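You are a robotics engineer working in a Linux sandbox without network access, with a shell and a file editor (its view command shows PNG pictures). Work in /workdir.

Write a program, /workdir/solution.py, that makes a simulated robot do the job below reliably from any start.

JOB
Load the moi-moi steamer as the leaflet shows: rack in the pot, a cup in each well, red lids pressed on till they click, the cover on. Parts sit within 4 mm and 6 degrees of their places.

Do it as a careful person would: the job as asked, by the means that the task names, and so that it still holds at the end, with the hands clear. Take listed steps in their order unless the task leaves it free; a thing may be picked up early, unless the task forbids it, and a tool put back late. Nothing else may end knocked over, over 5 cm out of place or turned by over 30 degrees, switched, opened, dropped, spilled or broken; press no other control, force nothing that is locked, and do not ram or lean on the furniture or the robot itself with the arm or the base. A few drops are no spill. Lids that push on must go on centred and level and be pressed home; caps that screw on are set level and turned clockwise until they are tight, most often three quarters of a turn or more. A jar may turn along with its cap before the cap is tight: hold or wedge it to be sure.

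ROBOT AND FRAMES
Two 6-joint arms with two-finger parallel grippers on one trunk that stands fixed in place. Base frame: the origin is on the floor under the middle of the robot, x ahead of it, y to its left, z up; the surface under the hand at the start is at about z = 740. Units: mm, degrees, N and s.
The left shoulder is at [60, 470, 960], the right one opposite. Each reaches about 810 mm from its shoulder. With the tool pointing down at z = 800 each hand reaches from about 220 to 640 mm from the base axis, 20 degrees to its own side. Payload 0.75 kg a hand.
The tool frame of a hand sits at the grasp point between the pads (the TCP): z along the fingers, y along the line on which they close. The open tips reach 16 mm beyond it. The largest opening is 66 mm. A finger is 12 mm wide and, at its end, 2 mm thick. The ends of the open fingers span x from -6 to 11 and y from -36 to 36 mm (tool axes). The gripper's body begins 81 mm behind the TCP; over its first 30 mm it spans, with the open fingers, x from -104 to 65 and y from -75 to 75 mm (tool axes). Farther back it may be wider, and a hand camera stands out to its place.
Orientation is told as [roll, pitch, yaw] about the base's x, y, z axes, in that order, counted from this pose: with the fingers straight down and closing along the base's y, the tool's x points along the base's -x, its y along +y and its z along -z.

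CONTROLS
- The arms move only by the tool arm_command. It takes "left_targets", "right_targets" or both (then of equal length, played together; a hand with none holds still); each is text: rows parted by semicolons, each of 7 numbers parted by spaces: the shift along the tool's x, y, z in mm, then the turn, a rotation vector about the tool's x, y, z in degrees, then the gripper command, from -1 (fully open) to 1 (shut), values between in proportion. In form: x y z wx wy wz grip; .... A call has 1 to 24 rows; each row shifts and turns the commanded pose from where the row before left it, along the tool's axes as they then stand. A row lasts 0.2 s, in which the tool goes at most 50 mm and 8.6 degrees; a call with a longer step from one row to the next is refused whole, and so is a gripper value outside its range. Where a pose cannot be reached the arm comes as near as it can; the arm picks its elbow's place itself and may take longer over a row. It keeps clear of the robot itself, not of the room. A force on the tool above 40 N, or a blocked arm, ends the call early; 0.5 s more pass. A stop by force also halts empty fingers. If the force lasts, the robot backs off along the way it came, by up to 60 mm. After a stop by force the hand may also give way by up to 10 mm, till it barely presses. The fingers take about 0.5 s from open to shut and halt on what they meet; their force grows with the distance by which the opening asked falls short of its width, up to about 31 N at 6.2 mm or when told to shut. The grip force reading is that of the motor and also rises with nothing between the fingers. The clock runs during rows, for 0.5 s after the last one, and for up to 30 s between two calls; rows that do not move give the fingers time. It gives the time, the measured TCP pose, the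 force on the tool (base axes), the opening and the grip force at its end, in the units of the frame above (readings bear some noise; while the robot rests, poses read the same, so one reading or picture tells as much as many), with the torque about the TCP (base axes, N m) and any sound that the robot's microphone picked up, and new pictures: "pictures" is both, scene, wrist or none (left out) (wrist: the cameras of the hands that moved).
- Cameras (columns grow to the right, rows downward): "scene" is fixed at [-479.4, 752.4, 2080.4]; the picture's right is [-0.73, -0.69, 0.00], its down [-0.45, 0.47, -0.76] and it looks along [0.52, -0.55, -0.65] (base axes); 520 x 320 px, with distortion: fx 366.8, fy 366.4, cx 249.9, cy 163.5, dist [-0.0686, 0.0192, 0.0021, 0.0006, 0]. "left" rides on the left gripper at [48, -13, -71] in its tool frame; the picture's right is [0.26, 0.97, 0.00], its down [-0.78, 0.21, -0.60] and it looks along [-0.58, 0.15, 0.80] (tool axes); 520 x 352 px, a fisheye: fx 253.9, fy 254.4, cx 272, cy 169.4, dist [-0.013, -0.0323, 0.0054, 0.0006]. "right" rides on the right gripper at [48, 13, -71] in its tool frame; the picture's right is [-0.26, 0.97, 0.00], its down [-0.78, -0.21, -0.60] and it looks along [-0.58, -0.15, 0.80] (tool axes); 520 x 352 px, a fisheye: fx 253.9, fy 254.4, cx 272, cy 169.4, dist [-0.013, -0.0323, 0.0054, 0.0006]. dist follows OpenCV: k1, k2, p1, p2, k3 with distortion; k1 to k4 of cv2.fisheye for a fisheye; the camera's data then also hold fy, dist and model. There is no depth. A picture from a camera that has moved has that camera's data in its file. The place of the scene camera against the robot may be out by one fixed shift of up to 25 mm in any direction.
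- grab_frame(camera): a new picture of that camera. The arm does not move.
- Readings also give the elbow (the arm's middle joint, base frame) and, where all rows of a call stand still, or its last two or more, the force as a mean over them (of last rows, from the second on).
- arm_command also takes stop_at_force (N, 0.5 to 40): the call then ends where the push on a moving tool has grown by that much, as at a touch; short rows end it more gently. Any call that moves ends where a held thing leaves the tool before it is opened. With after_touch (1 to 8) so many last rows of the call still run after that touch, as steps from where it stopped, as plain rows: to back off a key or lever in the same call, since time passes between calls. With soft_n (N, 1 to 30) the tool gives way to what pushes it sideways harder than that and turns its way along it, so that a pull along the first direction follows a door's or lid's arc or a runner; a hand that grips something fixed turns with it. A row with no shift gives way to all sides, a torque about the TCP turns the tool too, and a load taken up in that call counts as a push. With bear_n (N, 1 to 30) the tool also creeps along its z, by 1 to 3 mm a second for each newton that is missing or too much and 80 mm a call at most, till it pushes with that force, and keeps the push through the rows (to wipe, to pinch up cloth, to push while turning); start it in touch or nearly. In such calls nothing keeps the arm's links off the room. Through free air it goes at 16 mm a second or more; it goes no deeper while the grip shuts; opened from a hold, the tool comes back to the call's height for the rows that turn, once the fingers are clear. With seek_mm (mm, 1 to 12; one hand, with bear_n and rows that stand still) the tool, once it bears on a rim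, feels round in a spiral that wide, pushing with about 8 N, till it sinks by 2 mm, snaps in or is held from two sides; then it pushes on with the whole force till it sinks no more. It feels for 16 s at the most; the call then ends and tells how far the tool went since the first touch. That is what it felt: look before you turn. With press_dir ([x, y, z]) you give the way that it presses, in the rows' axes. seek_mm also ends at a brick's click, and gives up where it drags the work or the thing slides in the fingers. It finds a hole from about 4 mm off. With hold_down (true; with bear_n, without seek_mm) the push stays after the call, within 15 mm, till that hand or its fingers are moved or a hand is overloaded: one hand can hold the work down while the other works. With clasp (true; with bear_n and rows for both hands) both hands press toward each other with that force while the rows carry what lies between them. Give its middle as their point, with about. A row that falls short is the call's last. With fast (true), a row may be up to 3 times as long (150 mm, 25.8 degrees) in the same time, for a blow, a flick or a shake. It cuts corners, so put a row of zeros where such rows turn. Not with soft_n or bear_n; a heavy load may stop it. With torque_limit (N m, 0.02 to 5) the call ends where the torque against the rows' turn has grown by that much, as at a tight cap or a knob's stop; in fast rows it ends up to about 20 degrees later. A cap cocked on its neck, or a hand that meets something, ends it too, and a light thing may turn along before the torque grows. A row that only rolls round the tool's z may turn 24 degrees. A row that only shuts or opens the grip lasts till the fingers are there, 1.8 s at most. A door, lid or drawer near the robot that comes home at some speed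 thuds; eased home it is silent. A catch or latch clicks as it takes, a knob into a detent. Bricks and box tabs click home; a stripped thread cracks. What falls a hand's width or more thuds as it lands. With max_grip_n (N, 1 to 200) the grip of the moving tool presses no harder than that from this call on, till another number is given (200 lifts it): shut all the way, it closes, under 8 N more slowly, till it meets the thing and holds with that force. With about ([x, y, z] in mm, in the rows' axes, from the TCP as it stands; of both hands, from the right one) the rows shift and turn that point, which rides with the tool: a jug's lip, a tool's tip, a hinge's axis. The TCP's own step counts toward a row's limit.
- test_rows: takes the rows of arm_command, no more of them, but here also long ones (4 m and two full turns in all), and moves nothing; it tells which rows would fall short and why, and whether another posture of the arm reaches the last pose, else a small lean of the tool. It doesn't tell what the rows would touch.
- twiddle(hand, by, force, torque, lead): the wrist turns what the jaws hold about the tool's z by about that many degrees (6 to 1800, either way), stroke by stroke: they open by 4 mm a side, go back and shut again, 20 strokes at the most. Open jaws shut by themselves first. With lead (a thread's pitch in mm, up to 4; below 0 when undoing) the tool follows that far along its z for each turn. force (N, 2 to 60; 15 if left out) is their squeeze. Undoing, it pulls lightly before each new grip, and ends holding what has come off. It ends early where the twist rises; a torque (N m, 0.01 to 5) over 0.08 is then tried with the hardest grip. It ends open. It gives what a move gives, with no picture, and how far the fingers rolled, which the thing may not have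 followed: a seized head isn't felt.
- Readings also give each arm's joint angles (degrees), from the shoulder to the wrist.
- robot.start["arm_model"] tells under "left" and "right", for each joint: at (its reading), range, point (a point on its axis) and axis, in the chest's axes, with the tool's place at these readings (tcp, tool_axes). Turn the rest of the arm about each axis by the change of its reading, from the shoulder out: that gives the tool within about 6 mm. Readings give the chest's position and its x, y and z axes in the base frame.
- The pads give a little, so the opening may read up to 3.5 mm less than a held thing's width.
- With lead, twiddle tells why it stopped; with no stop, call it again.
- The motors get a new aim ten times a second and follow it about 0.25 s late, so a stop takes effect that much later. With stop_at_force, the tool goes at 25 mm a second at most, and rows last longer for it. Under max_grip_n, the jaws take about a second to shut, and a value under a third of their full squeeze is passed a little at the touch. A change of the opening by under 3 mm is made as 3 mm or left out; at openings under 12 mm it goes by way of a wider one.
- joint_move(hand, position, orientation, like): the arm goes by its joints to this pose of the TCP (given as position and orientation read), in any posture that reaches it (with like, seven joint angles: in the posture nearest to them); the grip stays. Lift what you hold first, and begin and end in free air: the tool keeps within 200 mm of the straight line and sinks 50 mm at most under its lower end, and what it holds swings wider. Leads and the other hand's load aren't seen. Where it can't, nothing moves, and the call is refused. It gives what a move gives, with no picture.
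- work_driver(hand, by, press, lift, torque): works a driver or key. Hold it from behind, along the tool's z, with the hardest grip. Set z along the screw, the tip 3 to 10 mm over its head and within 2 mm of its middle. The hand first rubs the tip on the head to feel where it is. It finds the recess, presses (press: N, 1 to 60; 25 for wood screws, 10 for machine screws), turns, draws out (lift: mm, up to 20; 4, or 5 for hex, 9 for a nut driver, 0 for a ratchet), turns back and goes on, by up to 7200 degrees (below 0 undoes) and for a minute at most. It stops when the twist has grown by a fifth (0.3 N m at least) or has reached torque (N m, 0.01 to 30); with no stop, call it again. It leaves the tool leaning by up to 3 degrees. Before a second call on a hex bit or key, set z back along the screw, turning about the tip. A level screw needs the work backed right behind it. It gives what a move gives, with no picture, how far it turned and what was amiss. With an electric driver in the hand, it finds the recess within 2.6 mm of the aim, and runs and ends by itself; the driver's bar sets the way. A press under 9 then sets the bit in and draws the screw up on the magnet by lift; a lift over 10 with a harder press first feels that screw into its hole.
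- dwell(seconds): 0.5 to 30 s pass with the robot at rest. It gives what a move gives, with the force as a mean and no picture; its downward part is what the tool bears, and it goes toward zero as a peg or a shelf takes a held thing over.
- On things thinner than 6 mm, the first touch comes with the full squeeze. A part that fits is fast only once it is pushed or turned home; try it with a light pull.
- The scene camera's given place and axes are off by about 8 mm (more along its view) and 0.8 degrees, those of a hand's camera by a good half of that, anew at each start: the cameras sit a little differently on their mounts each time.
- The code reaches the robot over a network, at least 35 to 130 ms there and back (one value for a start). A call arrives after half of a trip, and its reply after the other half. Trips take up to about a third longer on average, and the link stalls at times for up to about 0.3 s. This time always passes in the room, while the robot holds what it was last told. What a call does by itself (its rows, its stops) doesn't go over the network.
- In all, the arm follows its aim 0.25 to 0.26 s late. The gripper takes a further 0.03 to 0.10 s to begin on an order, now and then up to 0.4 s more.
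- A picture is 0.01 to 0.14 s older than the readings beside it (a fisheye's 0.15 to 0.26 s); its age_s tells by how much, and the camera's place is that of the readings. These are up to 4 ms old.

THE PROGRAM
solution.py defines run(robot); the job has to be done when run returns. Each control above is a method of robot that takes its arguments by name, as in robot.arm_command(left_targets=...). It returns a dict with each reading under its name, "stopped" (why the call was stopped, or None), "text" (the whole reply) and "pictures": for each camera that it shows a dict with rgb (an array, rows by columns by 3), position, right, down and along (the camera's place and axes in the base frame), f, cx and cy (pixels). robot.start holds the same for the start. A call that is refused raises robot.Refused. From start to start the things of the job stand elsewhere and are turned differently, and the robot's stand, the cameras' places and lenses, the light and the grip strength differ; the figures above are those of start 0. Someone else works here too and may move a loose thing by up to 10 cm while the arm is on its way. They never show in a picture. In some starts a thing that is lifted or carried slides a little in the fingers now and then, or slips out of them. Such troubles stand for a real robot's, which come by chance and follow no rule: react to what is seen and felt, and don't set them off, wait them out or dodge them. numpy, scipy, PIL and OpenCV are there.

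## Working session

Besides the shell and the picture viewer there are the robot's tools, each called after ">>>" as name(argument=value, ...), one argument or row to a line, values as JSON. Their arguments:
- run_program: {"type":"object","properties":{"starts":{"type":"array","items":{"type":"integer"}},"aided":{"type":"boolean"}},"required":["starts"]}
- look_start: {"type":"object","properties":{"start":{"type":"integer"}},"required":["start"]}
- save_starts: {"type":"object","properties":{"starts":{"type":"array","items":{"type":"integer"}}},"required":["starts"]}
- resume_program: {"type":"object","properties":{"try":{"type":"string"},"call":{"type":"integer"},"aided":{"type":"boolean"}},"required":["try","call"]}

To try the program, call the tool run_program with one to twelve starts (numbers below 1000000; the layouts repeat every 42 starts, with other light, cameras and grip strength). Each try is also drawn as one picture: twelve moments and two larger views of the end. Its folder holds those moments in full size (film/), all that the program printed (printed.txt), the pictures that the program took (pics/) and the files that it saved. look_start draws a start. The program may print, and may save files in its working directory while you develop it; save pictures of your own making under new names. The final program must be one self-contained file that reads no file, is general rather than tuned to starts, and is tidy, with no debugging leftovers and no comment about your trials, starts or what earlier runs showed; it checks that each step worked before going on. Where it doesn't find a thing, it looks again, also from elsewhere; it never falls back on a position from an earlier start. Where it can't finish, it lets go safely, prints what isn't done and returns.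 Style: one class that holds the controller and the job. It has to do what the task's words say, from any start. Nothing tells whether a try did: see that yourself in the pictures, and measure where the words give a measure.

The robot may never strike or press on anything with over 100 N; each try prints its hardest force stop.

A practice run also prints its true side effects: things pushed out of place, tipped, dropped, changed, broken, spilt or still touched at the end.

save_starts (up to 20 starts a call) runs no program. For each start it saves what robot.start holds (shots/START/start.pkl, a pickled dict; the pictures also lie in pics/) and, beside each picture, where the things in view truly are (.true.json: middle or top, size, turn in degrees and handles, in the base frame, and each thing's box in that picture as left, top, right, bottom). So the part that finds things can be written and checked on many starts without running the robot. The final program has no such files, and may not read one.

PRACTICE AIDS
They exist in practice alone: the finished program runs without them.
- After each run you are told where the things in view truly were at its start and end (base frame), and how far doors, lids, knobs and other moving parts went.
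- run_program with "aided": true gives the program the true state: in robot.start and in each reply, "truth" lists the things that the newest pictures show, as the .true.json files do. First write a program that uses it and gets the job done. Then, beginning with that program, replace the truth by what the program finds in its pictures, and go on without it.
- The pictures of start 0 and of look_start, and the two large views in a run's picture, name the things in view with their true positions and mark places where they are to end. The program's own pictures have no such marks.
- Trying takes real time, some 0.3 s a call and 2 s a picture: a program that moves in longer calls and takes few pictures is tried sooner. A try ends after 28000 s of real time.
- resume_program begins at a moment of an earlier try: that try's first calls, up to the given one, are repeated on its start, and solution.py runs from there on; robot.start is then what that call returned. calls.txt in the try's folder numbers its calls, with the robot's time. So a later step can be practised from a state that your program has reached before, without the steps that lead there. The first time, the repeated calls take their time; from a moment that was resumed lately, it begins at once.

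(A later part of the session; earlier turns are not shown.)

```bash
cd /workdir && cat src/b_kin.py src/c_vis.py src/d_cal.py
```

```text
    # ------------------------------------------------------------------ kinematics

    def make_arm(self, hand):
        model = self.reply["arm_model"][hand]
        points = np.array(model["point"], float)
        upper, fore = points[3] - points[1], points[5] - points[3]
        return Part(
            hand=hand, side=SIDE[hand], shoulder=points[1] + self.reply["chest position"],
            upper=np.linalg.norm(upper), fore=np.linalg.norm(fore),
            tool=np.linalg.norm(model["tcp"] - points[5]),
            crook=model["at"][3] - np.degrees(np.arccos(
                upper @ fore / np.linalg.norm(upper) / np.linalg.norm(fore))),
            limits=np.array(model["range"], float)[JOINTS],
            mount=np.zeros(6), mounted=False, errors=np.zeros(len(ARM_SPREAD)),
            sense=np.zeros(6), opening=WIDEST, load=None, parked=False)

    @staticmethod
    def chain(arm, q):
        """Tool pose at joint angles q, with each joint's axis and a point on it."""
        base = turn(2, -arm.side * q[0])
        elbow = arm.shoulder + arm.upper * (base @ turn(1, q[1] + arm.crook))[:, 2]
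        fore = base @ turn(1, q[1] + q[2])
        wrist = elbow + arm.fore * fore[:, 2]
        rolled = fore @ turn(2, -arm.side * q[3])
        axes = rolled @ turn(1, q[4]) @ turn(2, -arm.side * q[5])
        return Record(
            p=wrist + arm.tool * axes[:, 2], R=axes,
            points=np.array([arm.shoulder, arm.shoulder, elbow, wrist, wrist, wrist]),
            axes=np.array([-arm.side * UP, base[:, 1], base[:, 1], -arm.side * fore[:, 2],
                           rolled[:, 1], -arm.side * axes[:, 2]]))

    @staticmethod
    def jacobian(links, point):
        """Shift of a point on the tool (mm) and turn of the tool (degrees) per joint degree."""
        return np.vstack([np.radians(np.cross(links.axes, point - links.points)).T, links.axes.T])

    @staticmethod
    def inverse(arm, p, R):
        """Joint angles for a tool pose; the arm is stretched toward one that is too far."""
        w = p - arm.tool * R[:, 2] - arm.shoulder
        c = np.clip((w @ w - arm.upper ** 2 - arm.fore ** 2) / (2 * arm.upper * arm.fore), -1, 1)
        bend = np.arccos(c)
        rise = np.degrees(np.arctan2(np.hypot(w[0], w[1]), w[2])
                          - np.arctan2(arm.fore * np.sin(bend), arm.upper + arm.fore * c))
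        m = (turn(2, bearing(w)) @ turn(1, rise + np.degrees(bend))).T @ R
        return np.array([-arm.side * bearing(w), rise - arm.crook, np.degrees(bend) + arm.crook,
                         -arm.side * bearing(m[:, 2]), tilt_of(m),
                         -arm.side * bearing([-m[2, 0], m[2, 1]])])

    def read_joints(self, arm):
        """Joint readings, made finer with the reading of the tool's pose."""
        q = np.array(self.reply[arm.hand + "_joint angles"], float)[JOINTS]
        R = Rotation.from_euler("xyz", self.reply[arm.hand + "_orientation"],
                                degrees=True).as_matrix() @ TOOL_DOWN
        links = self.chain(arm, q)
        gap = np.r_[self.reply[arm.hand + "_position"] - links.p, angle_of(R @ links.R.T)]
        weights = np.array([0.4, 0.4, 0.4, 1.0, 1.0, 1.0])
        J = self.jacobian(links, links.p) * weights[:, None]
        return q + np.linalg.solve(J.T @ J + np.eye(6), J.T @ (gap * weights))

    def gravity(self, arm, q):
        """Gravity's torque on each joint, as a share of its largest."""
        links = self.chain(arm, q)
        levers = np.cross(links.points[3] + 90 * links.R[:, 2] - links.points, -UP)
        return (levers * links.axes).sum(1) / [600, 600, 300, 90, 90, 90]

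    def true_joints(self, arm, q):
        return q + arm.errors[:6] + arm.errors[6:12] * self.gravity(arm, q)

    def camera_pose(self, arm, q):
        """Calibrated tool pose, camera place and camera axes at the joint readings q."""
        links = self.chain(arm, self.true_joints(arm, q))
        place, axes = self.camera_mount(arm, arm.mount + arm.errors[12:])
        return links, links.p + links.R @ place, links.R @ axes

    @staticmethod
    def camera_mount(arm, error):
        axes = turn(2, -90 - 14.84 * arm.side) @ turn(0, 36.62) @ turn(2, 180)
        return np.array([48.0, -12.8 * arm.side, -70.5]) + error[:3], spin(error[3:]) @ axes

    # ------------------------------------------------------------------ pictures

    @staticmethod
    def project(view, points):
        """Pixels of points given in the camera's axes."""
        r = np.hypot(points[..., 0], points[..., 1]) + 1e-9
        t = np.minimum(np.arctan2(r, points[..., 2]), 1.4)
        d = t * np.polyval(view.lens, t * t)
        return points[..., :2] * (d / r)[..., None] * view.focal + view.centre

    def pixels(self, view, points):
        return self.project(view, (points - view.eye) @ view.axes)

    @staticmethod
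    def on_level(view, uv, z):
        """Where the rays through these pixels meet the height z."""
        x = (uv - view.centre) / view.focal
        d = np.hypot(x[..., 0], x[..., 1]) + 1e-9
        t = d
        for _ in range(10):
            t = d / np.polyval(view.lens, t * t)
        rays = np.concatenate([x * (np.sin(t) / d)[..., None], np.cos(t)[..., None]], -1) @ view.axes.T
        return view.eye + rays * ((z - view.eye[2]) / np.minimum(rays[..., 2], -1e-3))[..., None]

    def make_view(self, arm, picture):
        """A hand camera's picture with its pose and its colour classes."""
        rgb = np.asarray(picture["rgb"], np.float32)
        view = Record(arm=arm, q=self.read_joints(arm), width=self.reply[arm.hand + "_grip_width"],
                      rgb=rgb, grey=rgb.mean(2), warmth=rgb[..., 0] - rgb[..., 2], specks=None,
                      orange=2 * np.maximum(rgb[..., 0] - rgb[..., 1], 0),
                      focal=np.array([picture["f"], picture["fy"]]),
                      centre=np.array([picture["cx"], picture["cy"]]),
                      lens=np.r_[np.asarray(picture["dist"])[3::-1], 1.0])
        view.shot = Record(arm=arm, q=view.q, sightings=[])
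        self.update_pose(view)
        r, g, b = cv2.split(cv2.GaussianBlur(rgb, (0, 0), 0.8))
        cool = (b - r) / (b + r + 20)
        table = cool > 0.12
        table_tint = float(np.median(cool[table])) if table.mean() > 0.02 else 0.3
        hue = (g - b) / np.maximum(r - b, 1)
        glare = (r > 245) & (r > g + 15) & (hue < 0.45)
        view.colour = {"table": cool > 0.5 * table_tint,
                       "lid": (cool < -0.1) & (hue < 0.25) & (r > 50) | glare,
                       "cup": (cool < -0.15) & (hue >= 0.25) & (hue < 0.85) & (r > 60)}
        view.clear = self.clear_of_fingers(view)
        return view

    def clear_of_fingers(self, view):
        """Mask of the pixels that show neither the fingers nor the dark round the lens."""
        rows, cols = view.grey.shape
        u, v = np.meshgrid(np.arange(cols), np.arange(rows))
        mask = (np.hypot(*(np.stack([u, v], -1) - view.centre).transpose(2, 0, 1) / view.focal[0]) < 0.98)
        mask = mask.astype(np.uint8)
        place, axes = self.camera_mount(view.arm, view.arm.mount)
        for side in (-1, 1):
            for corners in FINGER_BLOCKS:
                points = (corners + [0, view.width / 2, 0]) * [1, side, 1]
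                for i, a in enumerate(points):
                    for j, b in enumerate(points[:i]):
                        edge = np.linspace(a, b, 6)
                        for c in points[:j]:
                            face = self.project(view, (np.vstack([edge, np.linspace(b, c, 6), np.linspace(c, a, 6)]) - place) @ axes)
                            cv2.fillPoly(mask, [np.round(face).astype(np.int32)], 0)
        return cv2.erode(mask, np.ones((7, 7), np.uint8), borderValue=0)

    @staticmethod
    def find_edges(image, uv, normals, reach):
        """Along each normal, the offset and the size of the steepest fall in the image."""
        steps = np.arange(-reach - 2, reach + 2.01, 0.5)
        along = normals[:, ::-1] * [-1, 1]
        line = uv[:, None] + steps[None, :, None] * normals[:, None]
        profile = sum(sample(image, line + k * along[:, None]) for k in (-1, 0, 1)) / 3
        fall = -2 * ndimage.gaussian_filter1d(profile, 1.6, axis=1, order=1, mode="nearest")[:, 3:-3]
        i = np.clip(fall.argmax(1), 1, fall.shape[1] - 2)
        a, b, c = (fall[np.arange(len(uv)), i + k] for k in (-1, 0, 1))
        shift = 0.25 * (a - c) / np.minimum(a - 2 * b + c, -1e-9)
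        return steps[3:-3][i] + np.clip(shift, -0.5, 0.5), b * ((b >= a) & (b >= c))

    def calibrate_mount(self, view):
        """Find how the camera sits on the hand from the outline of the open fingers."""
        points, tangents = [], []
        for side in (-1, 1):
            near, far = np.array([8.0, 1.44, 16.2]), np.array([-1.85, -0.12, 16.0])
            back, inner = np.array([0.197, 0.442, -1.0]), np.array([-0.369, 0.104, -1.0])
            tip = np.array([near[0], far[1], far[2]])
            for start, way, steps, sense in ((near, back, np.linspace(3, 28, 12), -1),
                                             (tip, far - tip, np.linspace(0.2, 0.8, 6), 1),
                                             (far, inner, np.linspace(3, 45, 14), 1)):
                points += [(start + s * way + [0, view.width / 2, 0]) * [1, side, 1] for s in steps]
                tangents += [side * sense * way / np.linalg.norm(way) * [1, side, 1]] * len(steps)
        points, tangents = np.array(points), np.array(tangents)

        def seen(error, at=points):
            place, axes = self.camera_mount(view.arm, error)
            return self.project(view, (at - place) @ axes)

        def normals(error):
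            d = seen(error, points + 0.1 * tangents) - seen(error)
            return d[:, ::-1] * [1, -1] / np.linalg.norm(d, axis=1)[:, None]

        light = view.rgb[..., 2] / np.median(view.rgb[..., 2][view.clear > 0])
        soft, inward = cv2.GaussianBlur(light, (0, 0), 1.5), normals(np.zeros(6))
        grid = np.mgrid[-14:15, -14:15, -14:15:2].reshape(3, -1).T
        uv = seen(np.zeros(6), points - grid[:, None])
        score = np.clip(sample(soft, uv - 3 * inward) - sample(soft, uv + 3 * inward), -0.5, 0.5)
        error = np.r_[grid[score.mean(1).argmax()], np.zeros(3)]
        spread = np.array([4.0, 4.0, 4.0, 0.25, 0.25, 0.25])
        for reach in (6, 4, 2, 2):
            uv, n = seen(error), normals(error)
            offset, size = self.find_edges(light, uv, n, reach)
            J = np.array([((seen(error + 1e-3 * e) - uv) * n).sum(1) / 1e-3 for e in np.eye(6)]).T
            w = (size > 0.05) / (1 + (offset * 4 / reach) ** 2) / 0.5 ** 2
            error = error + np.linalg.solve(J.T @ (w[:, None] * J) + np.diag(spread ** -2),
                                            J.T @ (w * offset) - error / spread ** 2)
        if np.mean((size > 0.05) & (np.abs(offset) < 0.7)) > 0.7:
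            view.arm.mount, view.arm.mounted = error, True

    # ------------------------------------------------------------------ fitting parts

    @staticmethod
    def outline(kind, eye, count=72):
        """Points and outward directions of a part's outline as seen from `eye` (part's axes).

        A cup shows as its batter, bounded by the rim; the other parts by their silhouettes.
        """
        radii, heights = np.array(PARTS[kind].circles).T
        out = radial(np.arange(count) * 360.0 / count)
        scale = eye[2] / np.maximum(eye[2] - heights, 1.0)
        centres = np.outer(1 - scale, eye * [1, 1, 0])
        support = out @ centres.T + radii * scale
        i = support.argmin(1) if kind == "cup" else support.argmax(1)
        keep = np.ones(count, bool)
        if kind == "cup":
            flat = centres[i] + out * (radii * scale)[i, None]
            keep = np.linalg.norm(flat - centres[1 - i], axis=1) < (radii * scale)[1 - i] - 0.4
            keep |= np.linalg.norm(centres[1]) < 1.5
        return (out * radii[i, None] + np.outer(heights[i], UP))[keep], out[keep]

    def match_outline(self, view, kind, p, R, reach):
        """Pair a part's outline with edges: part points, edge pixels, normals, share in view."""
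        points, out = self.outline(kind, (view.eye - p) @ R)
        uv = self.pixels(view, p + points @ R.T)
        d = self.pixels(view, p + (points + 0.1 * np.cross(UP, out)) @ R.T) - uv
        normals = d[:, ::-1] * [-1, 1] / (np.linalg.norm(d, axis=1)[:, None] + 1e-12)
        # Squaring makes the batter's edge stand out from the paler wall's in a wide search.
        image = view.warmth if kind != "cup" else view.orange if reach < 4 else view.orange ** 2 / 100
        offset, size = self.find_edges(image, uv, normals, reach)
        edge = uv + offset[:, None] * normals
        inner, outer = edge - 3 * normals, edge + 3 * normals
        shown = (sample(view.clear, inner) > 0) & (sample(view.clear, outer) > 0)

        def coloured(name, at):
            return sample(view.colour[name].view(np.uint8), at) > 0

        if kind in ("lid", "cup"):
            # A sheen can make the batter look as red as a lid.
            good = (coloured(kind, inner) | coloured("lid", inner)) & ~coloured("lid", outer) & (size > 6)
        else:
            good = coloured("table", outer) & ~coloured("table", edge - 2 * normals) & (size > 3)
        good &= shown
        return points[good], edge[good], normals[good], len(points)

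    @staticmethod
    def find_specks(view):
        """Middles of small dark spots: the rack's holes are among them."""
        if view.specks is None:
            shade = np.log(view.grey + 10)
            soft = cv2.GaussianBlur(shade, (0, 0), 1.5)
            dip = cv2.GaussianBlur(shade, (0, 0), 3.0) - soft
            xx, yy, xy = (cv2.Sobel(soft, -1, i, j) for i, j in ((2, 0), (0, 2), (1, 1)))
            y, x = np.nonzero((dip == cv2.dilate(dip, np.ones((5, 5)))) & (dip > 0.04)
                              & (xx * yy - xy * xy > 0.15 * (xx + yy) ** 2)
                              & (view.clear > 0) & ~view.colour["table"])
            shifts = [(a - b) / (2 * np.minimum(a - 2 * dip[y, x] + b, -1e-9))
                      for a, b in ((dip[y, x - 1], dip[y, x + 1]), (dip[y - 1, x], dip[y + 1, x]))]
            view.specks = np.vstack([np.stack([x + shifts[0], y + shifts[1]], 1), [[-99.0, -99.0]]])
        return view.specks

    def match_holes(self, view, p, R, reach):
        """Pair the rack's holes with dark specks, as two measurements for each."""
        specks = self.find_specks(view)
        gap, j = cKDTree(specks).query(self.pixels(view, p + HOLES @ R.T))
        good = gap < reach
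        return (np.repeat(HOLES[good], 2, 0), np.repeat(specks[j[good]], 2, 0),
                np.tile(np.eye(2), (good.sum(), 1)), 2 * len(HOLES))

    def fit(self, view, kind, p0, R0, spread, reaches, holes=False):
        """Refine a part's pose on a picture. `spread` is the doubt about p0, R0 in its own axes.

        The result's `share` tells how much of the part matched; `terms` and `gaps` hold what
        the picture alone says about the pose.
        """
        p, R = p0.copy(), R0.copy()
        prior = 1 / np.r_[spread, 0.2]
        swell = 0.0
        for reach in reaches:
            points, found, normals, total = (self.match_holes(view, p, R, reach) if holes
                                             else self.match_outline(view, kind, p, R, reach))
            if len(points) < 8:
                return None
            for _ in range(3):
                world = p + points @ R.T
                uv = self.pixels(view, world)
                gap = ((uv - found) * normals).sum(1) + swell
                pull = np.stack([((self.pixels(view, world + 0.01 * e) - uv) * normals).sum(1) / 0.01
                                 for e in R.T], 1)
                J = np.c_[pull, np.radians(np.cross(points, pull)), np.full(len(gap), float(not holes))]
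                w = 1 / (1 + (gap / max(0.5, reach / 4)) ** 2) ** 2 / 0.6 ** 2
                off = np.r_[(p - p0) @ R, angle_of(R0.T @ R), swell]
                normal, slope = J.T @ (w[:, None] * J), J.T @ (w * gap)
                step = -np.linalg.solve(normal + np.diag(prior ** 2), slope + off * prior ** 2)
                p, R, swell = p + R @ step[:3], R @ spin(step[3:6]), swell + step[6]
        near = np.abs(gap) < 1.0
        doubt = np.sqrt(np.diag(np.linalg.inv(normal + np.diag(prior ** 2))))
        slope = slope + normal @ step + np.r_[np.zeros(6), swell * prior[6] ** 2]
        normal = normal + np.diag([0, 0, 0, 0, 0, 1e-3, prior[6] ** 2])
        spare = normal[:5, 5:] @ np.linalg.inv(normal[5:, 5:])
        values, vectors = np.linalg.eigh(normal[:5, :5] - spare @ normal[5:, :5])
        root = np.sqrt(np.maximum(values, 1e-9))
        return Record(kind=kind, p=p, R=R, share=near.sum() / total, agree=near.mean(), doubt=doubt,
                      raw=(points[near], found[near], normals[near], holes),  # dbg
                      terms=root[:, None] * vectors.T,
                      gaps=vectors.T @ (slope[:5] - spare @ slope[5:]) / root)

    def spot_small(self, view, kind, z):
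        """Rough places of the lids or cups that show, taking their tops to be at height z."""
        mask = cv2.morphologyEx(view.colour[kind].astype(np.uint8) & view.clear, cv2.MORPH_OPEN,
                                np.ones((3, 3), np.uint8))
        places = []
        for contour in cv2.findContours(mask, cv2.RETR_EXTERNAL, cv2.CHAIN_APPROX_NONE)[0]:
            if len(contour) < 20:
                continue
            flat = self.on_level(view, contour[:, 0].astype(float), z - 5)[:, :2]
            middle, radius = cv2.minEnclosingCircle(flat.astype(np.float32))
            if 0.55 < radius / PARTS[kind].circles[0][0] < 1.7 and apart(middle, view.eye) < 2.2 * (view.eye[2] - z) + 60:
                places.append(np.array([middle[0], middle[1], z]))
        return places

    def from_above(self, view, mask, z):
        """A mask of the picture, laid onto the table's grid at height z."""
        uv = self.pixels(view, GRID + z * UP).astype(np.float32)
        return cv2.remap((mask & (view.clear > 0)).astype(np.float32), uv, None, cv2.INTER_LINEAR)

    def spot_large(self, views, kind):
        """Score, on the table's grid, of a circle of this part's size against the table."""
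        z, radius = TABLE_Z + PARTS[kind].level, PARTS[kind].radius
        score = np.zeros(GRID.shape[:2], np.float32)
        for view in views:
            near = np.linalg.norm(GRID[..., :2] - view.eye[:2], axis=2) < 2.0 * (view.eye[2] - z) + 50
            table, other = (self.from_above(view, mask, z) * near
                            for mask in (view.colour["table"], ~view.colour["table"]))
            for out in radial(np.arange(0.0, 360.0, 7.5))[:, :2]:
                inner, outer = (-np.round(out * (radius + d) / CELL).astype(int) for d in (-6, 6))
                score += np.roll(other, inner, (0, 1)) * np.roll(table, outer, (0, 1)) / 48
        return cv2.GaussianBlur(score, (0, 0), 1.0)

    def lock_holes(self, view, p, shift, yaws):
        """The rack's pose from its holes, within `shift` of p and near one of these turns."""
        specks = self.on_level(view, self.find_specks(view), p[2])[:, :2] - p[:2]
        specks = specks[np.linalg.norm(specks, axis=1) < 95 + shift]
        if len(specks) < 8:
            return None
        trials = []
        for yaw in yaws:
            votes = (specks[:, None] - (HOLES @ turn(2, yaw).T)[None, :, :2]).reshape(-1, 2)
            tally = np.histogram2d(*votes.T, bins=2 * shift, range=[[-shift, shift]] * 2)[0]
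            tally = ndimage.gaussian_filter(tally, 1.0, mode="constant")
            best = np.unravel_index(tally.argmax(), tally.shape)
            trials.append((tally[best], yaw, np.r_[np.array(best) - shift + 0.5, 0.0]))
        fits = [self.fit(view, "rack", p + step, turn(2, yaw), [5, 5, 2, 1, 1, 3], (2.5, 2, 1.5, 1.2), True)
                for _, yaw, step in sorted(trials, key=lambda t: -t[0])[:4]]
        return max((f for f in fits if f), key=lambda f: f.share, default=None)


    # ------------------------------------------------------------------ calibration

    @staticmethod
    def new_part(kind, place, seat=None, yaw=None, well=None):
        """A part at rest. It is also a landmark, so a part that has moved gets a new record."""
        z = seat.z + SEAT[kind][2] if seat else TABLE_Z + PARTS[kind].level
        return Part(kind=kind, p=np.array([place[0], place[1], z]), z=z, seat=seat, yaw=yaw, well=well,
                    placed=bool(seat))

    def add_sighting(self, view, part, fit):
        """Keep what a fit says about the part's pose against the camera."""
        ray = (fit.p - view.eye) @ fit.R
        floor = np.diag([0.3, 0.3, 0.3, 0.3, 0.3]) ** 2
        floor[:3, :3] += np.outer(ray, ray) * 0.004 ** 2 + np.eye(3) * (ray @ ray) * 0.001 ** 2
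        scale = np.linalg.inv(np.linalg.cholesky(np.eye(5) + fit.terms @ floor @ fit.terms.T))
        view.shot.sightings.append(Record(
            part=part, p=(fit.p - view.eye) @ view.axes, R=view.axes.T @ fit.R,
            terms=scale @ fit.terms, gaps=scale @ fit.gaps))

    @staticmethod
    def mismatch(sighting, eye, axes):
        """The sighted pose, and how far the upright landmark is from it, in standard errors."""
        p, R = eye + axes @ sighting.p, axes @ sighting.R
        off = np.r_[(sighting.part.p - p) @ R, np.degrees([-R[2, 1], R[2, 0]])]
        return p, R, sighting.terms @ off + sighting.gaps

    def calibrate(self, rounds=2):
        """Solve for both arms' errors and the landmarks' places from all sightings so far."""
        marks = list({s.part for shot in self.shots for s in shot.sightings})
        n = len(ARM_SPREAD)
        column = {part: 2 * n + 3 * i for i, part in enumerate(marks)}
        prior = np.concatenate([ARM_SPREAD, ARM_SPREAD]
                               + [[300.0, 300.0, 1.0 if part.seat else 0.2] for part in marks]) ** -2
        for _ in range(rounds):
            normal = np.diag(prior)
            slope = prior * np.concatenate([arm.errors for arm in self.arms]
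                                           + [[0.0, 0.0, part.p[2] - part.z] for part in marks])
            for shot in self.shots:
                tool, eye, axes = self.camera_pose(shot.arm, shot.q)
                joints = self.jacobian(tool, eye)
                motion = np.c_[joints, joints * self.gravity(shot.arm, shot.q), np.kron(np.eye(2), tool.R)]
                for s in shot.sightings:
                    p, R, gap = self.mismatch(s, eye, axes)
                    shift = motion[:3] + np.radians(np.cross(motion[3:].T, p - eye)).T
                    J = np.c_[-s.terms @ np.vstack([R.T @ shift, (R.T @ motion[3:])[:2]]),
                              s.terms[:, :3] @ R.T]
                    at = np.r_[np.arange(n) + n * self.arms.index(shot.arm), column[s.part] + np.arange(3)]
                    w = 1 / (1 + gap @ gap / 9)
                    normal[np.ix_(at, at)] += w * J.T @ J
                    slope[at] += w * J.T @ gap
            step = -np.linalg.solve(normal, slope)
            for i, arm in enumerate(self.arms):
                arm.errors = arm.errors + step[n * i:n * i + n]
            for part in marks:
                part.p = part.p + step[column[part]:column[part] + 3]

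    def update_pose(self, view):
        view.tool, view.eye, view.axes = self.camera_pose(view.arm, view.q)

    def as_seen(self, view, point, marks):
        """A point of the map, shifted as these landmarks are in the picture; None if none shows."""
        rows, gaps = [np.diag([1 / 5.0, 1 / 5.0, 1 / 1.5] + [1 / 0.3] * 3)], [np.zeros(6)]
        for s in view.shot.sightings:
            if s.part in marks:
                p, R, gap = self.mismatch(s, view.eye, view.axes)
                shift = np.c_[np.eye(3), np.radians(np.cross(np.eye(3), p - point)).T]
                weight = 1 / (1 + apart(p, point) / 40)
                rows.append(weight * s.terms @ np.vstack([R.T @ shift, np.c_[np.zeros((2, 3)), R.T[:2]]]))
                gaps.append(weight * gap)
        if len(rows) == 1:
            return None
        return point - np.linalg.lstsq(np.vstack(rows), np.concatenate(gaps), rcond=None)[0][:3]
```

```bash
cd /workdir && cat src/e_move.py src/f_map.py src/g_turn.py
```

```text
    # ------------------------------------------------------------------ motion

    def tool_pose(self, arm):
        return self.chain(arm, self.true_joints(arm, self.read_joints(arm)))

    def joints_for(self, arm, p, R):
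        """The joint readings at which the tool truly has this pose."""
        q = self.inverse(arm, p, R)
        return 2 * q - self.true_joints(arm, q)

    def reaches(self, arm, p, R, spare=0.0):
        """Whether the arm can take this pose, and rise from it, with a bent wrist and `spare` mm left."""
        wrist = p - arm.tool * R[:, 2] - arm.shoulder
        if np.linalg.norm(wrist) > STRETCH - spare or np.hypot(*wrist[:2]) < 170:
            return False
        q = self.joints_for(arm, p, R)
        bend = q[4] * np.sin(np.radians(max(abs(q[3]), 90.0)))
        return bend > 13 and np.all((q > arm.limits[:, 0] + LIMIT_MARGIN) & (q < arm.limits[:, 1] - LIMIT_MARGIN))

    @staticmethod
    def within_reach(arm, p, R):
        """The place, drawn toward the shoulder as far as the arm's length demands."""
        wrist = p - arm.tool * R[:, 2] - arm.shoulder
        excess = np.hypot(*wrist[:2]) - np.sqrt(max(STRETCH ** 2 - wrist[2] ** 2, 0.0))
        return p - max(excess, 0.0) * radial(bearing(wrist))

    def route(self, arm, start, goal, step):
        """Joint angles along a way that swings round the shoulder and keeps a load upright."""
        a, b = self.chain(arm, start), self.chain(arm, goal)
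        swing = arm.side * (goal[5] - start[5] - goal[0] + start[0])
        swing += wrap(bearing(b.R[:, 1]) - bearing(a.R[:, 1]) - swing)
        rest = angle_of(a.R.T @ turn(2, -swing) @ b.R)
        ends = [np.array([bearing(w), np.hypot(*w[:2]), w[2]])
                for w in (a.points[3] - arm.shoulder, b.points[3] - arm.shoulder)]
        rows = int(np.ceil(max(np.linalg.norm(b.p - a.p) / step, np.hypot(swing, np.linalg.norm(rest)) / 7.5, 1e-3)))
        paces = np.r_[0.5, np.ones(rows - 1), 0.5] if rows > 1 else np.ones(1)
        path = []
        for t in np.cumsum(paces)[:-1] / paces.sum():
            heading, radius, height = ends[0] + t * (ends[1] - ends[0])
            R = turn(2, t * swing) @ a.R @ spin(t * rest)
            path.append(self.inverse(arm, arm.shoulder + radius * radial(heading) + height * UP
                                     + arm.tool * R[:, 2], R))
        return path + [goal]

    def rows_for(self, arm, path):
        """Rows, as text, that take the command through these joint angles."""
        poses = [self.chain(arm, q) for q in [arm.command] + path]
        grip = 1 - 2 * arm.opening / WIDEST
        return ";".join(" ".join(f"{x:.4f}" for x in (*(b.p - a.p) @ a.R, *angle_of(a.R.T @ b.R), grip))
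                        for a, b in zip(poses, poses[1:]))

    def send(self, arm, path, still=2, picture=False, **options):
        """Play commanded joint angles as rows. Returns why the arm stopped early, or None."""
        steps = [arm.command]
        for q in path:
            a, b = self.chain(arm, steps[-1]), self.chain(arm, q)
            pieces = max(np.linalg.norm(b.p - a.p) / 46, np.linalg.norm(angle_of(a.R.T @ b.R)) / 8.2)
            steps += list(np.linspace(steps[-1], q, int(pieces) + 2)[1:])
        steps = steps[1:] + steps[-1:] * still
        while steps:
            rows, steps = steps[:24], steps[24:]
            shown = {"pictures": "wrist"} if picture and not steps else {}
            self.reply = self.robot.arm_command(**{arm.hand + "_targets": self.rows_for(arm, rows)},
                                                **shown, **options)
            arm.command = rows[-1]
            self.clicks += any(sound in str(self.reply.get("heard")) for sound in ("snap", "click"))
            if self.reply.get("heard"): print("HEARD", self.reply["heard"])  # dbg
            stopped = self.reply["stopped"] or ("out of reach" if "out of reach" in self.reply["text"] else None)
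            if stopped:
                print("STOPPED", stopped, [l for l in self.reply["text"].split("\n") if "reach" in l])  # dbg
                arm.command = self.read_joints(arm)
                if "left the tool" in stopped:
                    arm.load = None
                    raise Setback("a part slipped from the fingers")
                return stopped
        return None

    def spares_body(self, arm, p, R):
        """Whether the hand stays clear of the robot's own body on its way down to this pose."""
        if p[0] > 300:
            return True
        self.make_way(arm)
        low, high = (self.joints_for(arm, self.within_reach(arm, p + [-5, 0, z], R), R) for z in (-6, 100))
        path = self.route(arm, arm.command, high, 100.0)[::-3][::-1] + [low]
        return "body" not in self.robot.test_rows(**{arm.hand + "_targets": self.rows_for(arm, path)})["text"]

    def move(self, arm, p, R, step=36.0, **options):
        """Move the tool to a true pose. Each joint's command leads by what its friction holds back."""
        goal = self.joints_for(arm, self.within_reach(arm, p, R), R)
        last = start = self.read_joints(arm)
        commands = []
        for q in self.route(arm, start, goal, step):
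            turning = np.abs(q - last) > 0.04
            arm.sense, last = np.where(turning, np.sign(q - last), arm.sense), np.where(turning, q, last)
            commands.append(q + STEADY_LAG + FRICTION * arm.sense)
            commands[-1][2] = max(commands[-1][2], arm.crook + 5)
        stopped = self.send(arm, commands, **options)
        if not stopped and options.get("still", 2):
            # Rows are steps, so the command is known only by where the arm comes to rest.
            arm.command = arm.command + self.read_joints(arm) - goal
        return stopped

    def place_of(self, arm, point):
        """Where a point, given in the tool's axes, is."""
        tool = self.tool_pose(arm)
        return tool.p + tool.R @ point

    def force_on(self, arm):
        return np.array(self.reply[arm.hand + "_ft_force"])

    def ease_to(self, arm, command):
        return self.send(arm, arm.command + np.outer(EASED, command - arm.command), still=0)

    def glide(self, arm, point, target):
        """A short step down and aside that brings a point of the tool to the target.

        The command is only shifted, so the joints stay on the same side of their friction.
        The first joint alone, whose friction is widest at the tool, is led across it.
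        """
        miss, asked = target - self.place_of(arm, point), self.chain(arm, arm.command)
        out = radial(bearing(asked.points[3] - arm.shoulder))
        command = self.inverse(arm, asked.p + 0.8 * (miss @ out) * out + min(miss[2], 0.0) * UP, asked.R)
        across = miss @ np.cross(UP, out)
        if abs(across) > 0.5:
            swing = -arm.side * np.degrees(across / apart(target, arm.shoulder))
            arm.sense[0] = np.sign(swing)
            edge = self.read_joints(arm)[0] + FRICTION[0] * arm.sense[0]
            command[0] = 0.8 * swing + (command[0] if (command[0] - edge) * swing > 0 else edge)
        return self.ease_to(arm, command)

    def descend(self, arm, point, target):
        """Glide down in even steps till a point of the tool is at the target; False if it meets something."""
        free = self.force_on(arm)[2]
        for _ in range(20):
            miss = self.place_of(arm, point) - target
            print("      miss", miss, self.force_on(arm))  # dbg
            if miss[2] < 2.0:
                return True
            if (self.glide(arm, point, target + miss[2] * (1 - 1 / np.ceil(miss[2] / 8.5)) * UP)
                    or self.force_on(arm)[2] > free + 9):
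                break
        return False

    def line_up(self, arm, point, target, tolerance):
        """Bring a point of the tool down to a target, from anew if it ends beside it; False if it meets something."""
        R = self.tool_pose(arm).R
        for tries in range(6):
            if not self.descend(arm, point, target):
                return False
            if apart(self.place_of(arm, point), target) < tolerance * (1 + tries / 5):
                return True
            print("    again")  # dbg
            for height in (45, 26):
                self.move(arm, target + height * UP - R @ point, R, step=15.0)
        raise Setback("the hand could not be lined up")

    def bear(self, arm, point, force):
        """Press straight down at a point of the tool. Each joint takes its share, so the tool does not skid."""
        tool = self.tool_pose(arm)
        levers = np.degrees(self.jacobian(tool, tool.p + tool.R @ point)[:3]) / 1000
        excess = self.force_on(arm) - force * UP
        torques = np.r_[excess @ levers[:, :3], excess[2] * levers[2, 3:]]
        return self.ease_to(arm, arm.command + COMPLIANCE * torques)

    def make_way(self, arm):
        for other in self.arms:
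            if other is not arm:
                self.park(other)

    def travel(self, arm, p, R, **options):
        """Go to a pose, once the other arm is out of the way."""
        self.make_way(arm)
        arm.parked = False
        self.go_over(arm, p, R, **options)

    def park(self, arm):
        if not arm.parked:
            self.go_over(arm, np.array([340.0, 500.0 * arm.side, 1000.0]), aim(0, 0), still=0)
            arm.parked = True

    def rise(self, arm, pose=None):
        """Go to a height at which the hand and its load clear everything, over this pose or its own."""
        pose = pose or self.tool_pose(arm)
        height = TABLE_Z + 160 + (PARTS[arm.load.kind].hold - 10 if arm.load else 0)
        if pose.p[2] < height - 10 and self.move(arm, np.r_[pose.p[:2], height], pose.R, still=0):
            raise Setback("the arm was stopped on its way")

    def go_over(self, arm, p, R, **options):
        """Go to a pose, over everything."""
        self.rise(arm)
        self.rise(arm, Record(p=p, R=R))
        if self.move(arm, p, R, **options):
            raise Setback("the arm was stopped on its way")

    def set_opening(self, arm, opening, **options):
        arm.opening = opening
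        self.send(arm, [], still=3, **options)
        return self.reply[arm.hand + "_grip_width"]

    # ------------------------------------------------------------------ finding things

    def fresh_view(self, arm):
        picture = self.reply["pictures"][arm.hand]
        if not arm.mounted and arm.opening == WIDEST:
            self.calibrate_mount(self.make_view(arm, picture))
        view = self.make_view(arm, picture)
        self.shots.append(view.shot)
        return view

    def find_small(self, view, leeway):
        """Fits of all lids and cups that stand on the table in this picture."""
        fits = []
        for kind in ("lid", "cup"):
            z = TABLE_Z + PARTS[kind].level
            for p in self.spot_small(view, kind, z):
                fit = self.fit(view, kind, p, np.eye(3), [12, 12, leeway, leeway / 5, leeway / 5, 1],
                               self.reaches_for(view, p, 9.0))
                if (fit and fit.share > 0.55 and fit.agree > 0.8 and abs(fit.p[2] - z) < 3 * leeway
                        and tilt_of(fit.R) < 3 + leeway / 2 and self.on_table(view, fit.p)):
                    fits.append(fit)
        return fits

    def on_table(self, view, p):
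        """Whether the table shows round a small part, as it does not round one drawn on the leaflet."""
        uv = self.pixels(view, p + 42 * radial(ALL_YAWS))
        shown = sample(view.clear, uv) > 0
        return (sample(view.colour["table"].view(np.uint8), uv) * shown).sum() > 0.4 * shown.sum()

    @staticmethod
    def reaches_for(view, p, doubt):
        """Narrowing search widths, in pixels, for a part whose place is in doubt by so many mm."""
        first = float(np.clip(doubt * view.focal[0] / np.linalg.norm(p - view.eye), 3, 16).round())
        return [first] + [r for r in (8, 5, 3) if r < first] + [2]

    def refit(self, view, kind, p, doubt=4.0, R=np.eye(3), leeway=1.5, holes=False):
        """Fit a part that should stand near p; None if the picture does not bear it out."""
        ray = (p - view.eye) @ view.axes
        if np.linalg.norm(ray) > 650 or ray[2] < 0.3 * np.linalg.norm(ray) - PARTS[kind].radius:
            return None
        fit = self.fit(view, kind, p, R, [doubt, doubt, leeway, leeway / 2, leeway / 2, 3],
                       self.reaches_for(view, p, doubt if holes else 1.5 * doubt), holes)
        least = 0.1 if holes or kind == "pot" else 0.3 if kind in ("lid", "cup") else 0.2
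        if (fit and fit.share > least and fit.agree > 0.7 and apart(fit.p, p) < 3 * doubt
                and abs(fit.p[2] - p[2]) < 3 * leeway):
            return fit
        return None

    def seek(self, view, kind, p):
        """Fit a part near p, with more doubt if it is not found at once."""
        return self.refit(view, kind, p, 3.0) or self.refit(view, kind, p, 6.0, leeway=4.5)

    def gather_small(self, views, leeway):
        """Group the lids and cups seen in these pictures, calibrating along the way."""
        parts = []
        for view in views:
            view.shot.sightings = []
        for view in views:
            self.update_pose(view)
            for fit in self.find_small(view, leeway):
                same = [part for part in parts if part.kind == fit.kind and apart(part.p, fit.p) < 38]
                if not same:
                    parts.append(self.new_part(fit.kind, fit.p))
                self.add_sighting(view, min(same or parts[-1:], key=lambda part: apart(part.p, fit.p)), fit)
            if leeway > 5 or view is views[-1]:
                self.calibrate()
        return parts

    def find_large(self, views, kinds):
        """Find these large parts on the table; they do not overlap each other."""
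        found = []
        for view in views:
            self.update_pose(view)
        scores = {kind: self.spot_large(views, kind) for kind in kinds}
        for _ in range(2 * len(kinds)):
            if not scores:
                break
            kind = max(scores, key=lambda k: scores[k].max())
            part = self.new_part(kind, GRID[np.unravel_index(scores[kind].argmax(), scores[kind].shape)])
            fits = [(view, self.refit(view, kind, part.p, 5.0, leeway=3.0)) for view in views]
            if sum(fit.share for _, fit in fits if fit) > 0.35:
                found.append(part)
                del scores[kind]
                for other, score in scores.items():
                    score[off_line(GRID, part.p, part.p) < PARTS[kind].radius + PARTS[other].radius - 15] = 0
                for view, fit in fits:
                    if fit:
                        self.add_sighting(view, part, fit)
            else:
                scores[kind][off_line(GRID, part.p, part.p) < 25] = 0
        self.calibrate()
        return found

    def handle_bearing(self, views, pot):
        """The bearing, within 90 degrees of straight ahead, of one of the pot's two handles."""
        tube = [(137, y) for y in (-12, 0, 12)] + [(x, y) for x in (120, 125, 130) for y in (-27, 27)]
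        beside = [(147, y) for y in (-12, 0, 12)] + [(x, y) for x in (122, 127) for y in (-38, -16, 16, 38)]
        yaws = np.arange(-90.0, 90.0, 0.5)
        score = np.zeros(len(yaws))
        for view in views:
            for points, sign in ((tube, 1), (beside, -1)):
                along, across = np.array(points, float).T[..., None, None]
                out = along * radial(yaws) + across * radial(yaws + 90)
                for end in (out, -out):
                    uv = self.pixels(view, pot.p + end - 11 * UP)
                    other = (~view.colour["table"] & (view.clear > 0)).astype(np.float32)
                    score += sign * sample(other, uv).mean(0)
        return yaws[ndimage.gaussian_filter1d(score, 3, mode="wrap").argmax()]

    def well_contrast(self, view, p, R):
        """How plainly the rims of five wells show if the rack has this pose."""
        out = radial(np.arange(0.0, 360.0, 10.0))
        middles = WELL_ORBIT * radial(np.arange(0.0, 360.0, 72.0))[:, None] + WELL_DEPTH * UP
        shade = np.log(cv2.GaussianBlur(view.grey, (0, 0), 0.7) + 10)
        uvs = [self.pixels(view, p + (middles + (WELL_RADIUS + d) * out) @ R.T) for d in (-2.5, 0.0, 2.5)]
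        inner, rim, outer = (sample(shade, uv) for uv in uvs)
        shown = sample(view.clear, uvs[1]) > 0
        return float((np.minimum(np.abs(rim - inner) + np.abs(rim - outer), 0.4) * shown).sum())
```

```bash
cd /workdir && cat src/h_plan.py src/i_look.py
```

```text
    # ------------------------------------------------------------------ planning

    @staticmethod
    def grip_point(kind):
        """The point of the tool that holds a part of this kind."""
        bite = PARTS[kind].bite
        return np.array([3.0 - 0.085 * bite, 0.0, 16.0 - bite])

    def grip_place(self, kind, p, R):
        """Where the tool with axes R is when it holds an upright part at p."""
        return p + (PARTS[kind].hold - PARTS[kind].level) * UP - R @ self.grip_point(kind)

    def clearance(self, p, R, opening, parts):
        """Least gap between the hand and these parts."""
        d = np.repeat(np.arange(0.0, 61.0, 10.0), 2)
        finger = np.c_[np.where(np.arange(len(d)) % 2, 8 + 0.2 * d, -2 - 0.37 * d), opening / 2 + 2 + 0.5 * d, 16 - d]
        points = p + np.vstack([finger, finger * [1, -1, 1], HAND_HULL]) @ R.T
        gaps = [points[len(d) * 2:, 2].min() - TABLE_Z]
        for part in parts:
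            r = np.hypot(*(points - part.p)[:, :2].T)
            z = points[:, 2] - part.p[2] + PARTS[part.kind].level
            gaps += [np.maximum(np.maximum(inner - r, r - outer), z - top).min()
                     for inner, outer, top in PARTS[part.kind].solids]
        return min(gaps)

    def tries_at(self, p):
        """The tool's axes in the earlier tries to take a part from this place."""
        return [R for place, R in self.tries if apart(place, p) < 15]

    def merit(self, arm, kind, p, R, opening, parts):
        """How well a hand with axes R can hold a part at p; None if it cannot."""
        at = self.grip_place(kind, p, R)
        if not (self.reaches(arm, at, R, 4.0) and self.reaches(arm, at + 40 * UP, R)):
            return None
        gap = self.clearance(at, R, opening, parts)
        if gap < 4:
            return None
        stretch = np.linalg.norm(at - arm.tool * R[:, 2] - arm.shoulder)
        roll = abs(self.joints_for(arm, at, R)[5])
        repeats = sum(axes[:, 1] @ R[:, 1] > 0.7 for axes in self.tries_at(p))
        return min(gap, 18.0) - max(stretch - 540, 0) / 8 - roll / 60 - 10 * repeats

    def best_yaw(self, arm, kind, p, lean, yaws, opening, parts):
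        """The merit and the yaw of the best of these ways to hold a part at p, or None."""
        merits = [(self.merit(arm, kind, p, aim(yaw, lean), opening, parts), yaw) for yaw in yaws]
        for merit, yaw in sorted((m for m in merits if m[0] is not None), reverse=True):
            if self.spares_body(arm, self.grip_place(kind, p, aim(yaw, lean)), aim(yaw, lean)):
                return merit, yaw
        return None

    def plan(self, part, goal, leans, yaws=ALL_YAWS, anywhere=True):
        """The best way to take a part to the place `goal`, setting it down at one of `yaws`, or None."""
        others = [other for other in self.parts if other is not part]
        plans = []
        for arm in self.arms:
            for lean in leans:
                put = self.best_yaw(arm, part.kind, goal, lean, yaws, PARTS[part.kind].width + 8, others)
                take = put and (self.best_yaw(arm, part.kind, part.p, lean, ALL_YAWS, WIDEST, others) if anywhere else put)
                if take:
                    plans.append(Record(arm=arm, lean=lean, take=take[1], put=put[1],
                                        merit=take[0] + put[0] - abs(lean - 15) / 2))
        return max(plans, key=lambda plan: plan.merit, default=None)

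    def free_spots(self, kind, near, way, but=None):
        """Places near `near` where a part can stand and be taken again, clear of the pot's way."""
        room = CELL * ndimage.distance_transform_edt(self.table) + 25
        for other in self.parts:
            if other is not but:
                room = np.minimum(room, off_line(GRID, other.p, other.p) - PARTS[other.kind].radius)
        for a, b in zip(way, way[1:]):
            room = np.minimum(room, off_line(GRID, a, b) - PARTS["pot"].radius - 10)
        room -= PARTS[kind].radius
        stretch = np.min([off_line(GRID, arm.shoulder, arm.shoulder) for arm in self.arms], 0)
        cost = off_line(GRID, near, near) + 3 * np.maximum(np.abs(stretch - 420) - 110, 0) - 4 * np.minimum(room, 60)
        cost[(GRID[..., 0] < 280) | (room < (35 if kind in ("lid", "cup") else 15))] = np.inf
        for _ in range(12):
            cell = np.unravel_index(cost.argmin(), cost.shape)
            if np.isinf(cost[cell]):
                return
            yield GRID[cell] + (TABLE_Z + PARTS[kind].level) * UP
            cost[off_line(GRID, GRID[cell], GRID[cell]) < 40] = np.inf

    def in_the_way(self, way):
        """The parts on the table that the pot would come too near on this way."""
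        return [part for part in self.parts if part.kind != "pot" and not part.seat
                and min(off_line(part.p, a, b) for a, b in zip(way, way[1:]))
                < PARTS["pot"].radius + PARTS[part.kind].radius + (25 if part.kind in ("lid", "cup") else 14)]

    def pot_way(self):
        """Corners of the way to the station that has least in it."""
        start = self.pot().p
        aside = np.cross(UP, radial(bearing(STATION - start)))
        ways = [[start, STATION]] + [[start, (start + STATION) / 2 + d * aside, STATION] for d in (30, -30, 60, -60)]
        return min(ways, key=lambda way: len(way) + sum(PARTS[part.kind].radius / 25 for part in self.in_the_way(way)))

    # ------------------------------------------------------------------ taking stock

    def loose(self, kind):
        """The parts of this kind that are not in their places."""
        return [part for part in self.parts if part.kind == kind and not part.placed]

    def seated(self, kind, well=None):
        """The part of this kind that is in its place, or None."""
        return next((part for part in self.parts if part.kind == kind and part.placed and part.well == well), None)

    def pot(self):
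        for part in self.loose("pot"):
            return part
        raise Setback("the pot was not found")

    def steamer(self):
        """The pot and all that is in it."""
        return [part for part in self.parts if part.seat or part.kind == "pot"]

    def rack_error(self):
        """How far the rack in the pot is from its middle, and by how much it is turned from its place."""
        rack = self.seated("rack")
        return (rack.p - rack.seat.p) * [1, 1, 0], wrap(self.rack_turn - FIRST_WELL, 72.0)

    def well_bearing(self, well):
        return self.pot().yaw + FIRST_WELL + self.rack_error()[1] + 72 * well

    def well_place(self, well):
        """Where a cup in this well belongs."""
        return self.seated("rack").p + WELL_ORBIT * radial(self.well_bearing(well)) + SEAT["cup"]

    def sweep(self):
        """Pictures of the whole table by both hands, each time from other places."""
        views = []
        for arm in self.arms:
            for x, y, z, yaw, lean in np.add(SURVEY, SURVEY_SHIFTS[self.sweeps % len(SURVEY_SHIFTS)]):
                self.travel(arm, np.array([x, y * arm.side, z], float), aim(yaw * arm.side, lean), picture=True)
                views.append(self.fresh_view(arm))
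            if not self.sweeps:
                self.gather_small(views[-len(SURVEY):], 15.0)
        self.sweeps += 1
        return views

    def survey(self):
        """Map the table anew. If a part is missing, look again from elsewhere."""
        views = []
        for _ in range(2):
            views += self.sweep()
            self.take_stock(views)
            if all(sum(part.kind == kind for part in self.parts) >= PARTS[kind].count for kind in PARTS):
                break

    def take_stock(self, views):
        """Find all parts in these pictures of the table, then look into the pot."""
        steamer = [part for part in self.steamer() if part.kind != "cover"]
        small = self.gather_small(views, 3.0)
        self.parts = self.find_large(views, ["pot", "rack", "cover"])
        covered = len(self.closed) == 5 and not self.loose("cover")
        if covered:
            self.parts = steamer
        self.parts += [part for part in small if apart(part.p, self.pot().p) > PARTS["pot"].radius + 15]
        self.table = sum(self.from_above(view, view.colour["table"], TABLE_Z) for view in views) > 0.9
        self.table &= GRID[..., 0] > 140
        for part in self.parts:
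            self.table |= off_line(GRID, part.p, part.p) < PARTS[part.kind].radius + 12
        print("survey", " ".join(f"{p.kind}({p.p[0]:.0f},{p.p[1]:.0f})" for p in self.parts))  # dbg
        if covered:
            self.find_cover()
        elif not self.loose("rack") or apart(self.pot().p, STATION) < 60:
            self.find_pot(self.pot().p)

    def look(self, arm):
        """Take in the newest picture and calibrate on the known parts that it shows."""
        view = self.fresh_view(arm)
        hidden = [part.seat for part in self.parts if part.kind in ("lid", "cover")]
        for part in self.parts:
            if part not in hidden and (part.placed or not part.seat):
                holes = part.kind == "rack" and part.placed
                fit = self.refit(view, part.kind, part.p, 4.0, turn(2, part.yaw if holes else 0.0), holes=holes)
                if fit:
                    self.add_sighting(view, part, fit)
        self.calibrate(1)
        self.update_pose(view)
        return view

    def look_down_on(self, p):
        """A picture from above this place by each hand."""
        views = []
        for arm in self.arms:
            yaw = bearing(p - arm.shoulder) + SURVEY_SHIFTS[(self.sweeps - 1) % len(SURVEY_SHIFTS)][3]
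            self.travel(arm, np.r_[(p - 70 * radial(yaw))[:2], TABLE_Z + 240], aim(yaw, -8), picture=True)
            views.append(self.look(arm))
        return views

    def fit_rack(self, view, p, yaw=None):
        """The rack's fit near p, with its x axis toward one of the wells, or None."""
        fit = self.lock_holes(view, p, 8, np.arange(0.0, 60.0, 1.5) if yaw is None else yaw + np.arange(-4.5, 5, 1.5))
        if not fit or fit.share < 0.12:
            return None
        if yaw is None:
            fit.R = max((fit.R @ turn(2, angle) for angle in range(0, 360, 60)),
                        key=lambda R: self.well_contrast(view, fit.p, R))
        return fit

    def enter(self, kind, fits, seat=None, well=None):
        """Put a part on the map by its fits, given as pairs of view and fit; None if there is no fit."""
        fits = [(view, fit) for view, fit in fits if fit]
        if not fits:
            return None
        best = max((fit for _, fit in fits), key=lambda fit: fit.share)
        part = self.new_part(kind, best.p, seat, bearing(best.R[:, 0]) if seat else None, well)
        if seat and kind == "lid":
            part.placed = well in self.closed
        elif seat and kind != "rack":
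            off = best.p - (self.well_place(well) if kind == "cup" else seat.p + SEAT[kind])
            part.placed = np.hypot(*off[:2]) < 4.5 and abs(off[2]) < 5 and tilt_of(best.R) < 6
            print("  seat", kind, off, round(tilt_of(best.R), 1), round(best.share, 2), part.placed)  # dbg
        self.parts.append(part)
        if seat and not part.placed:
            part.p = best.p
        else:
            for view, fit in fits:
                self.add_sighting(view, part, fit)
        return part

    def find_pot(self, near):
        """Find the pot and what is in it anew."""
        self.parts = [part for part in self.parts if part not in self.steamer()]
        views = self.look_down_on(near)
        self.parts += self.find_large(views, ["pot"])
        pot = self.pot()
        for view in views:
            self.update_pose(view)
        pot.yaw = self.handle_bearing(views, pot)
        if not self.loose("rack"):
            self.inspect(pot, views)
        print("pot", pot.p, pot.yaw, [(p.kind, p.well) for p in self.steamer()[1:]], self.rack_error() if self.seated("rack") else "")  # dbg

    def inspect(self, pot, views):
        """Find what the pot holds. A lid hides its cup, and many lids may hide the rack."""
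        yaw = None if self.rack_turn is None else pot.yaw + self.rack_turn
        rack = self.enter("rack", [(view, self.fit_rack(view, pot.p + SEAT["rack"], yaw)) for view in views], pot)
        if not rack:
            if not self.closed:
                return
            rack = self.new_part("rack", pot.p, pot, yaw)
            self.parts.append(rack)
        self.rack_turn = rack.yaw - pot.yaw
        for well in range(5):
            cup = self.new_part("cup", self.well_place(well), rack, well=well)
            lids = [(view, self.seek(view, "lid", cup.p + SEAT["lid"])) for view in views]
            if self.enter("lid", lids, cup, well) or well in self.closed:
                self.parts.append(cup)
            else:
                self.enter("cup", [(view, self.seek(view, "cup", cup.p)) for view in views], rack, well)
        self.calibrate()

    def find_cover(self):
        """Find the cover on the pot, where it hides the lids."""
        pot = self.pot()
        views = self.look_down_on(pot.p)
        if not any(s.part.kind == "lid" for view in views for s in view.shot.sightings):
            self.enter("cover", [(view, self.seek(view, "cover", pot.p + SEAT["cover"])) for view in views], pot)
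```

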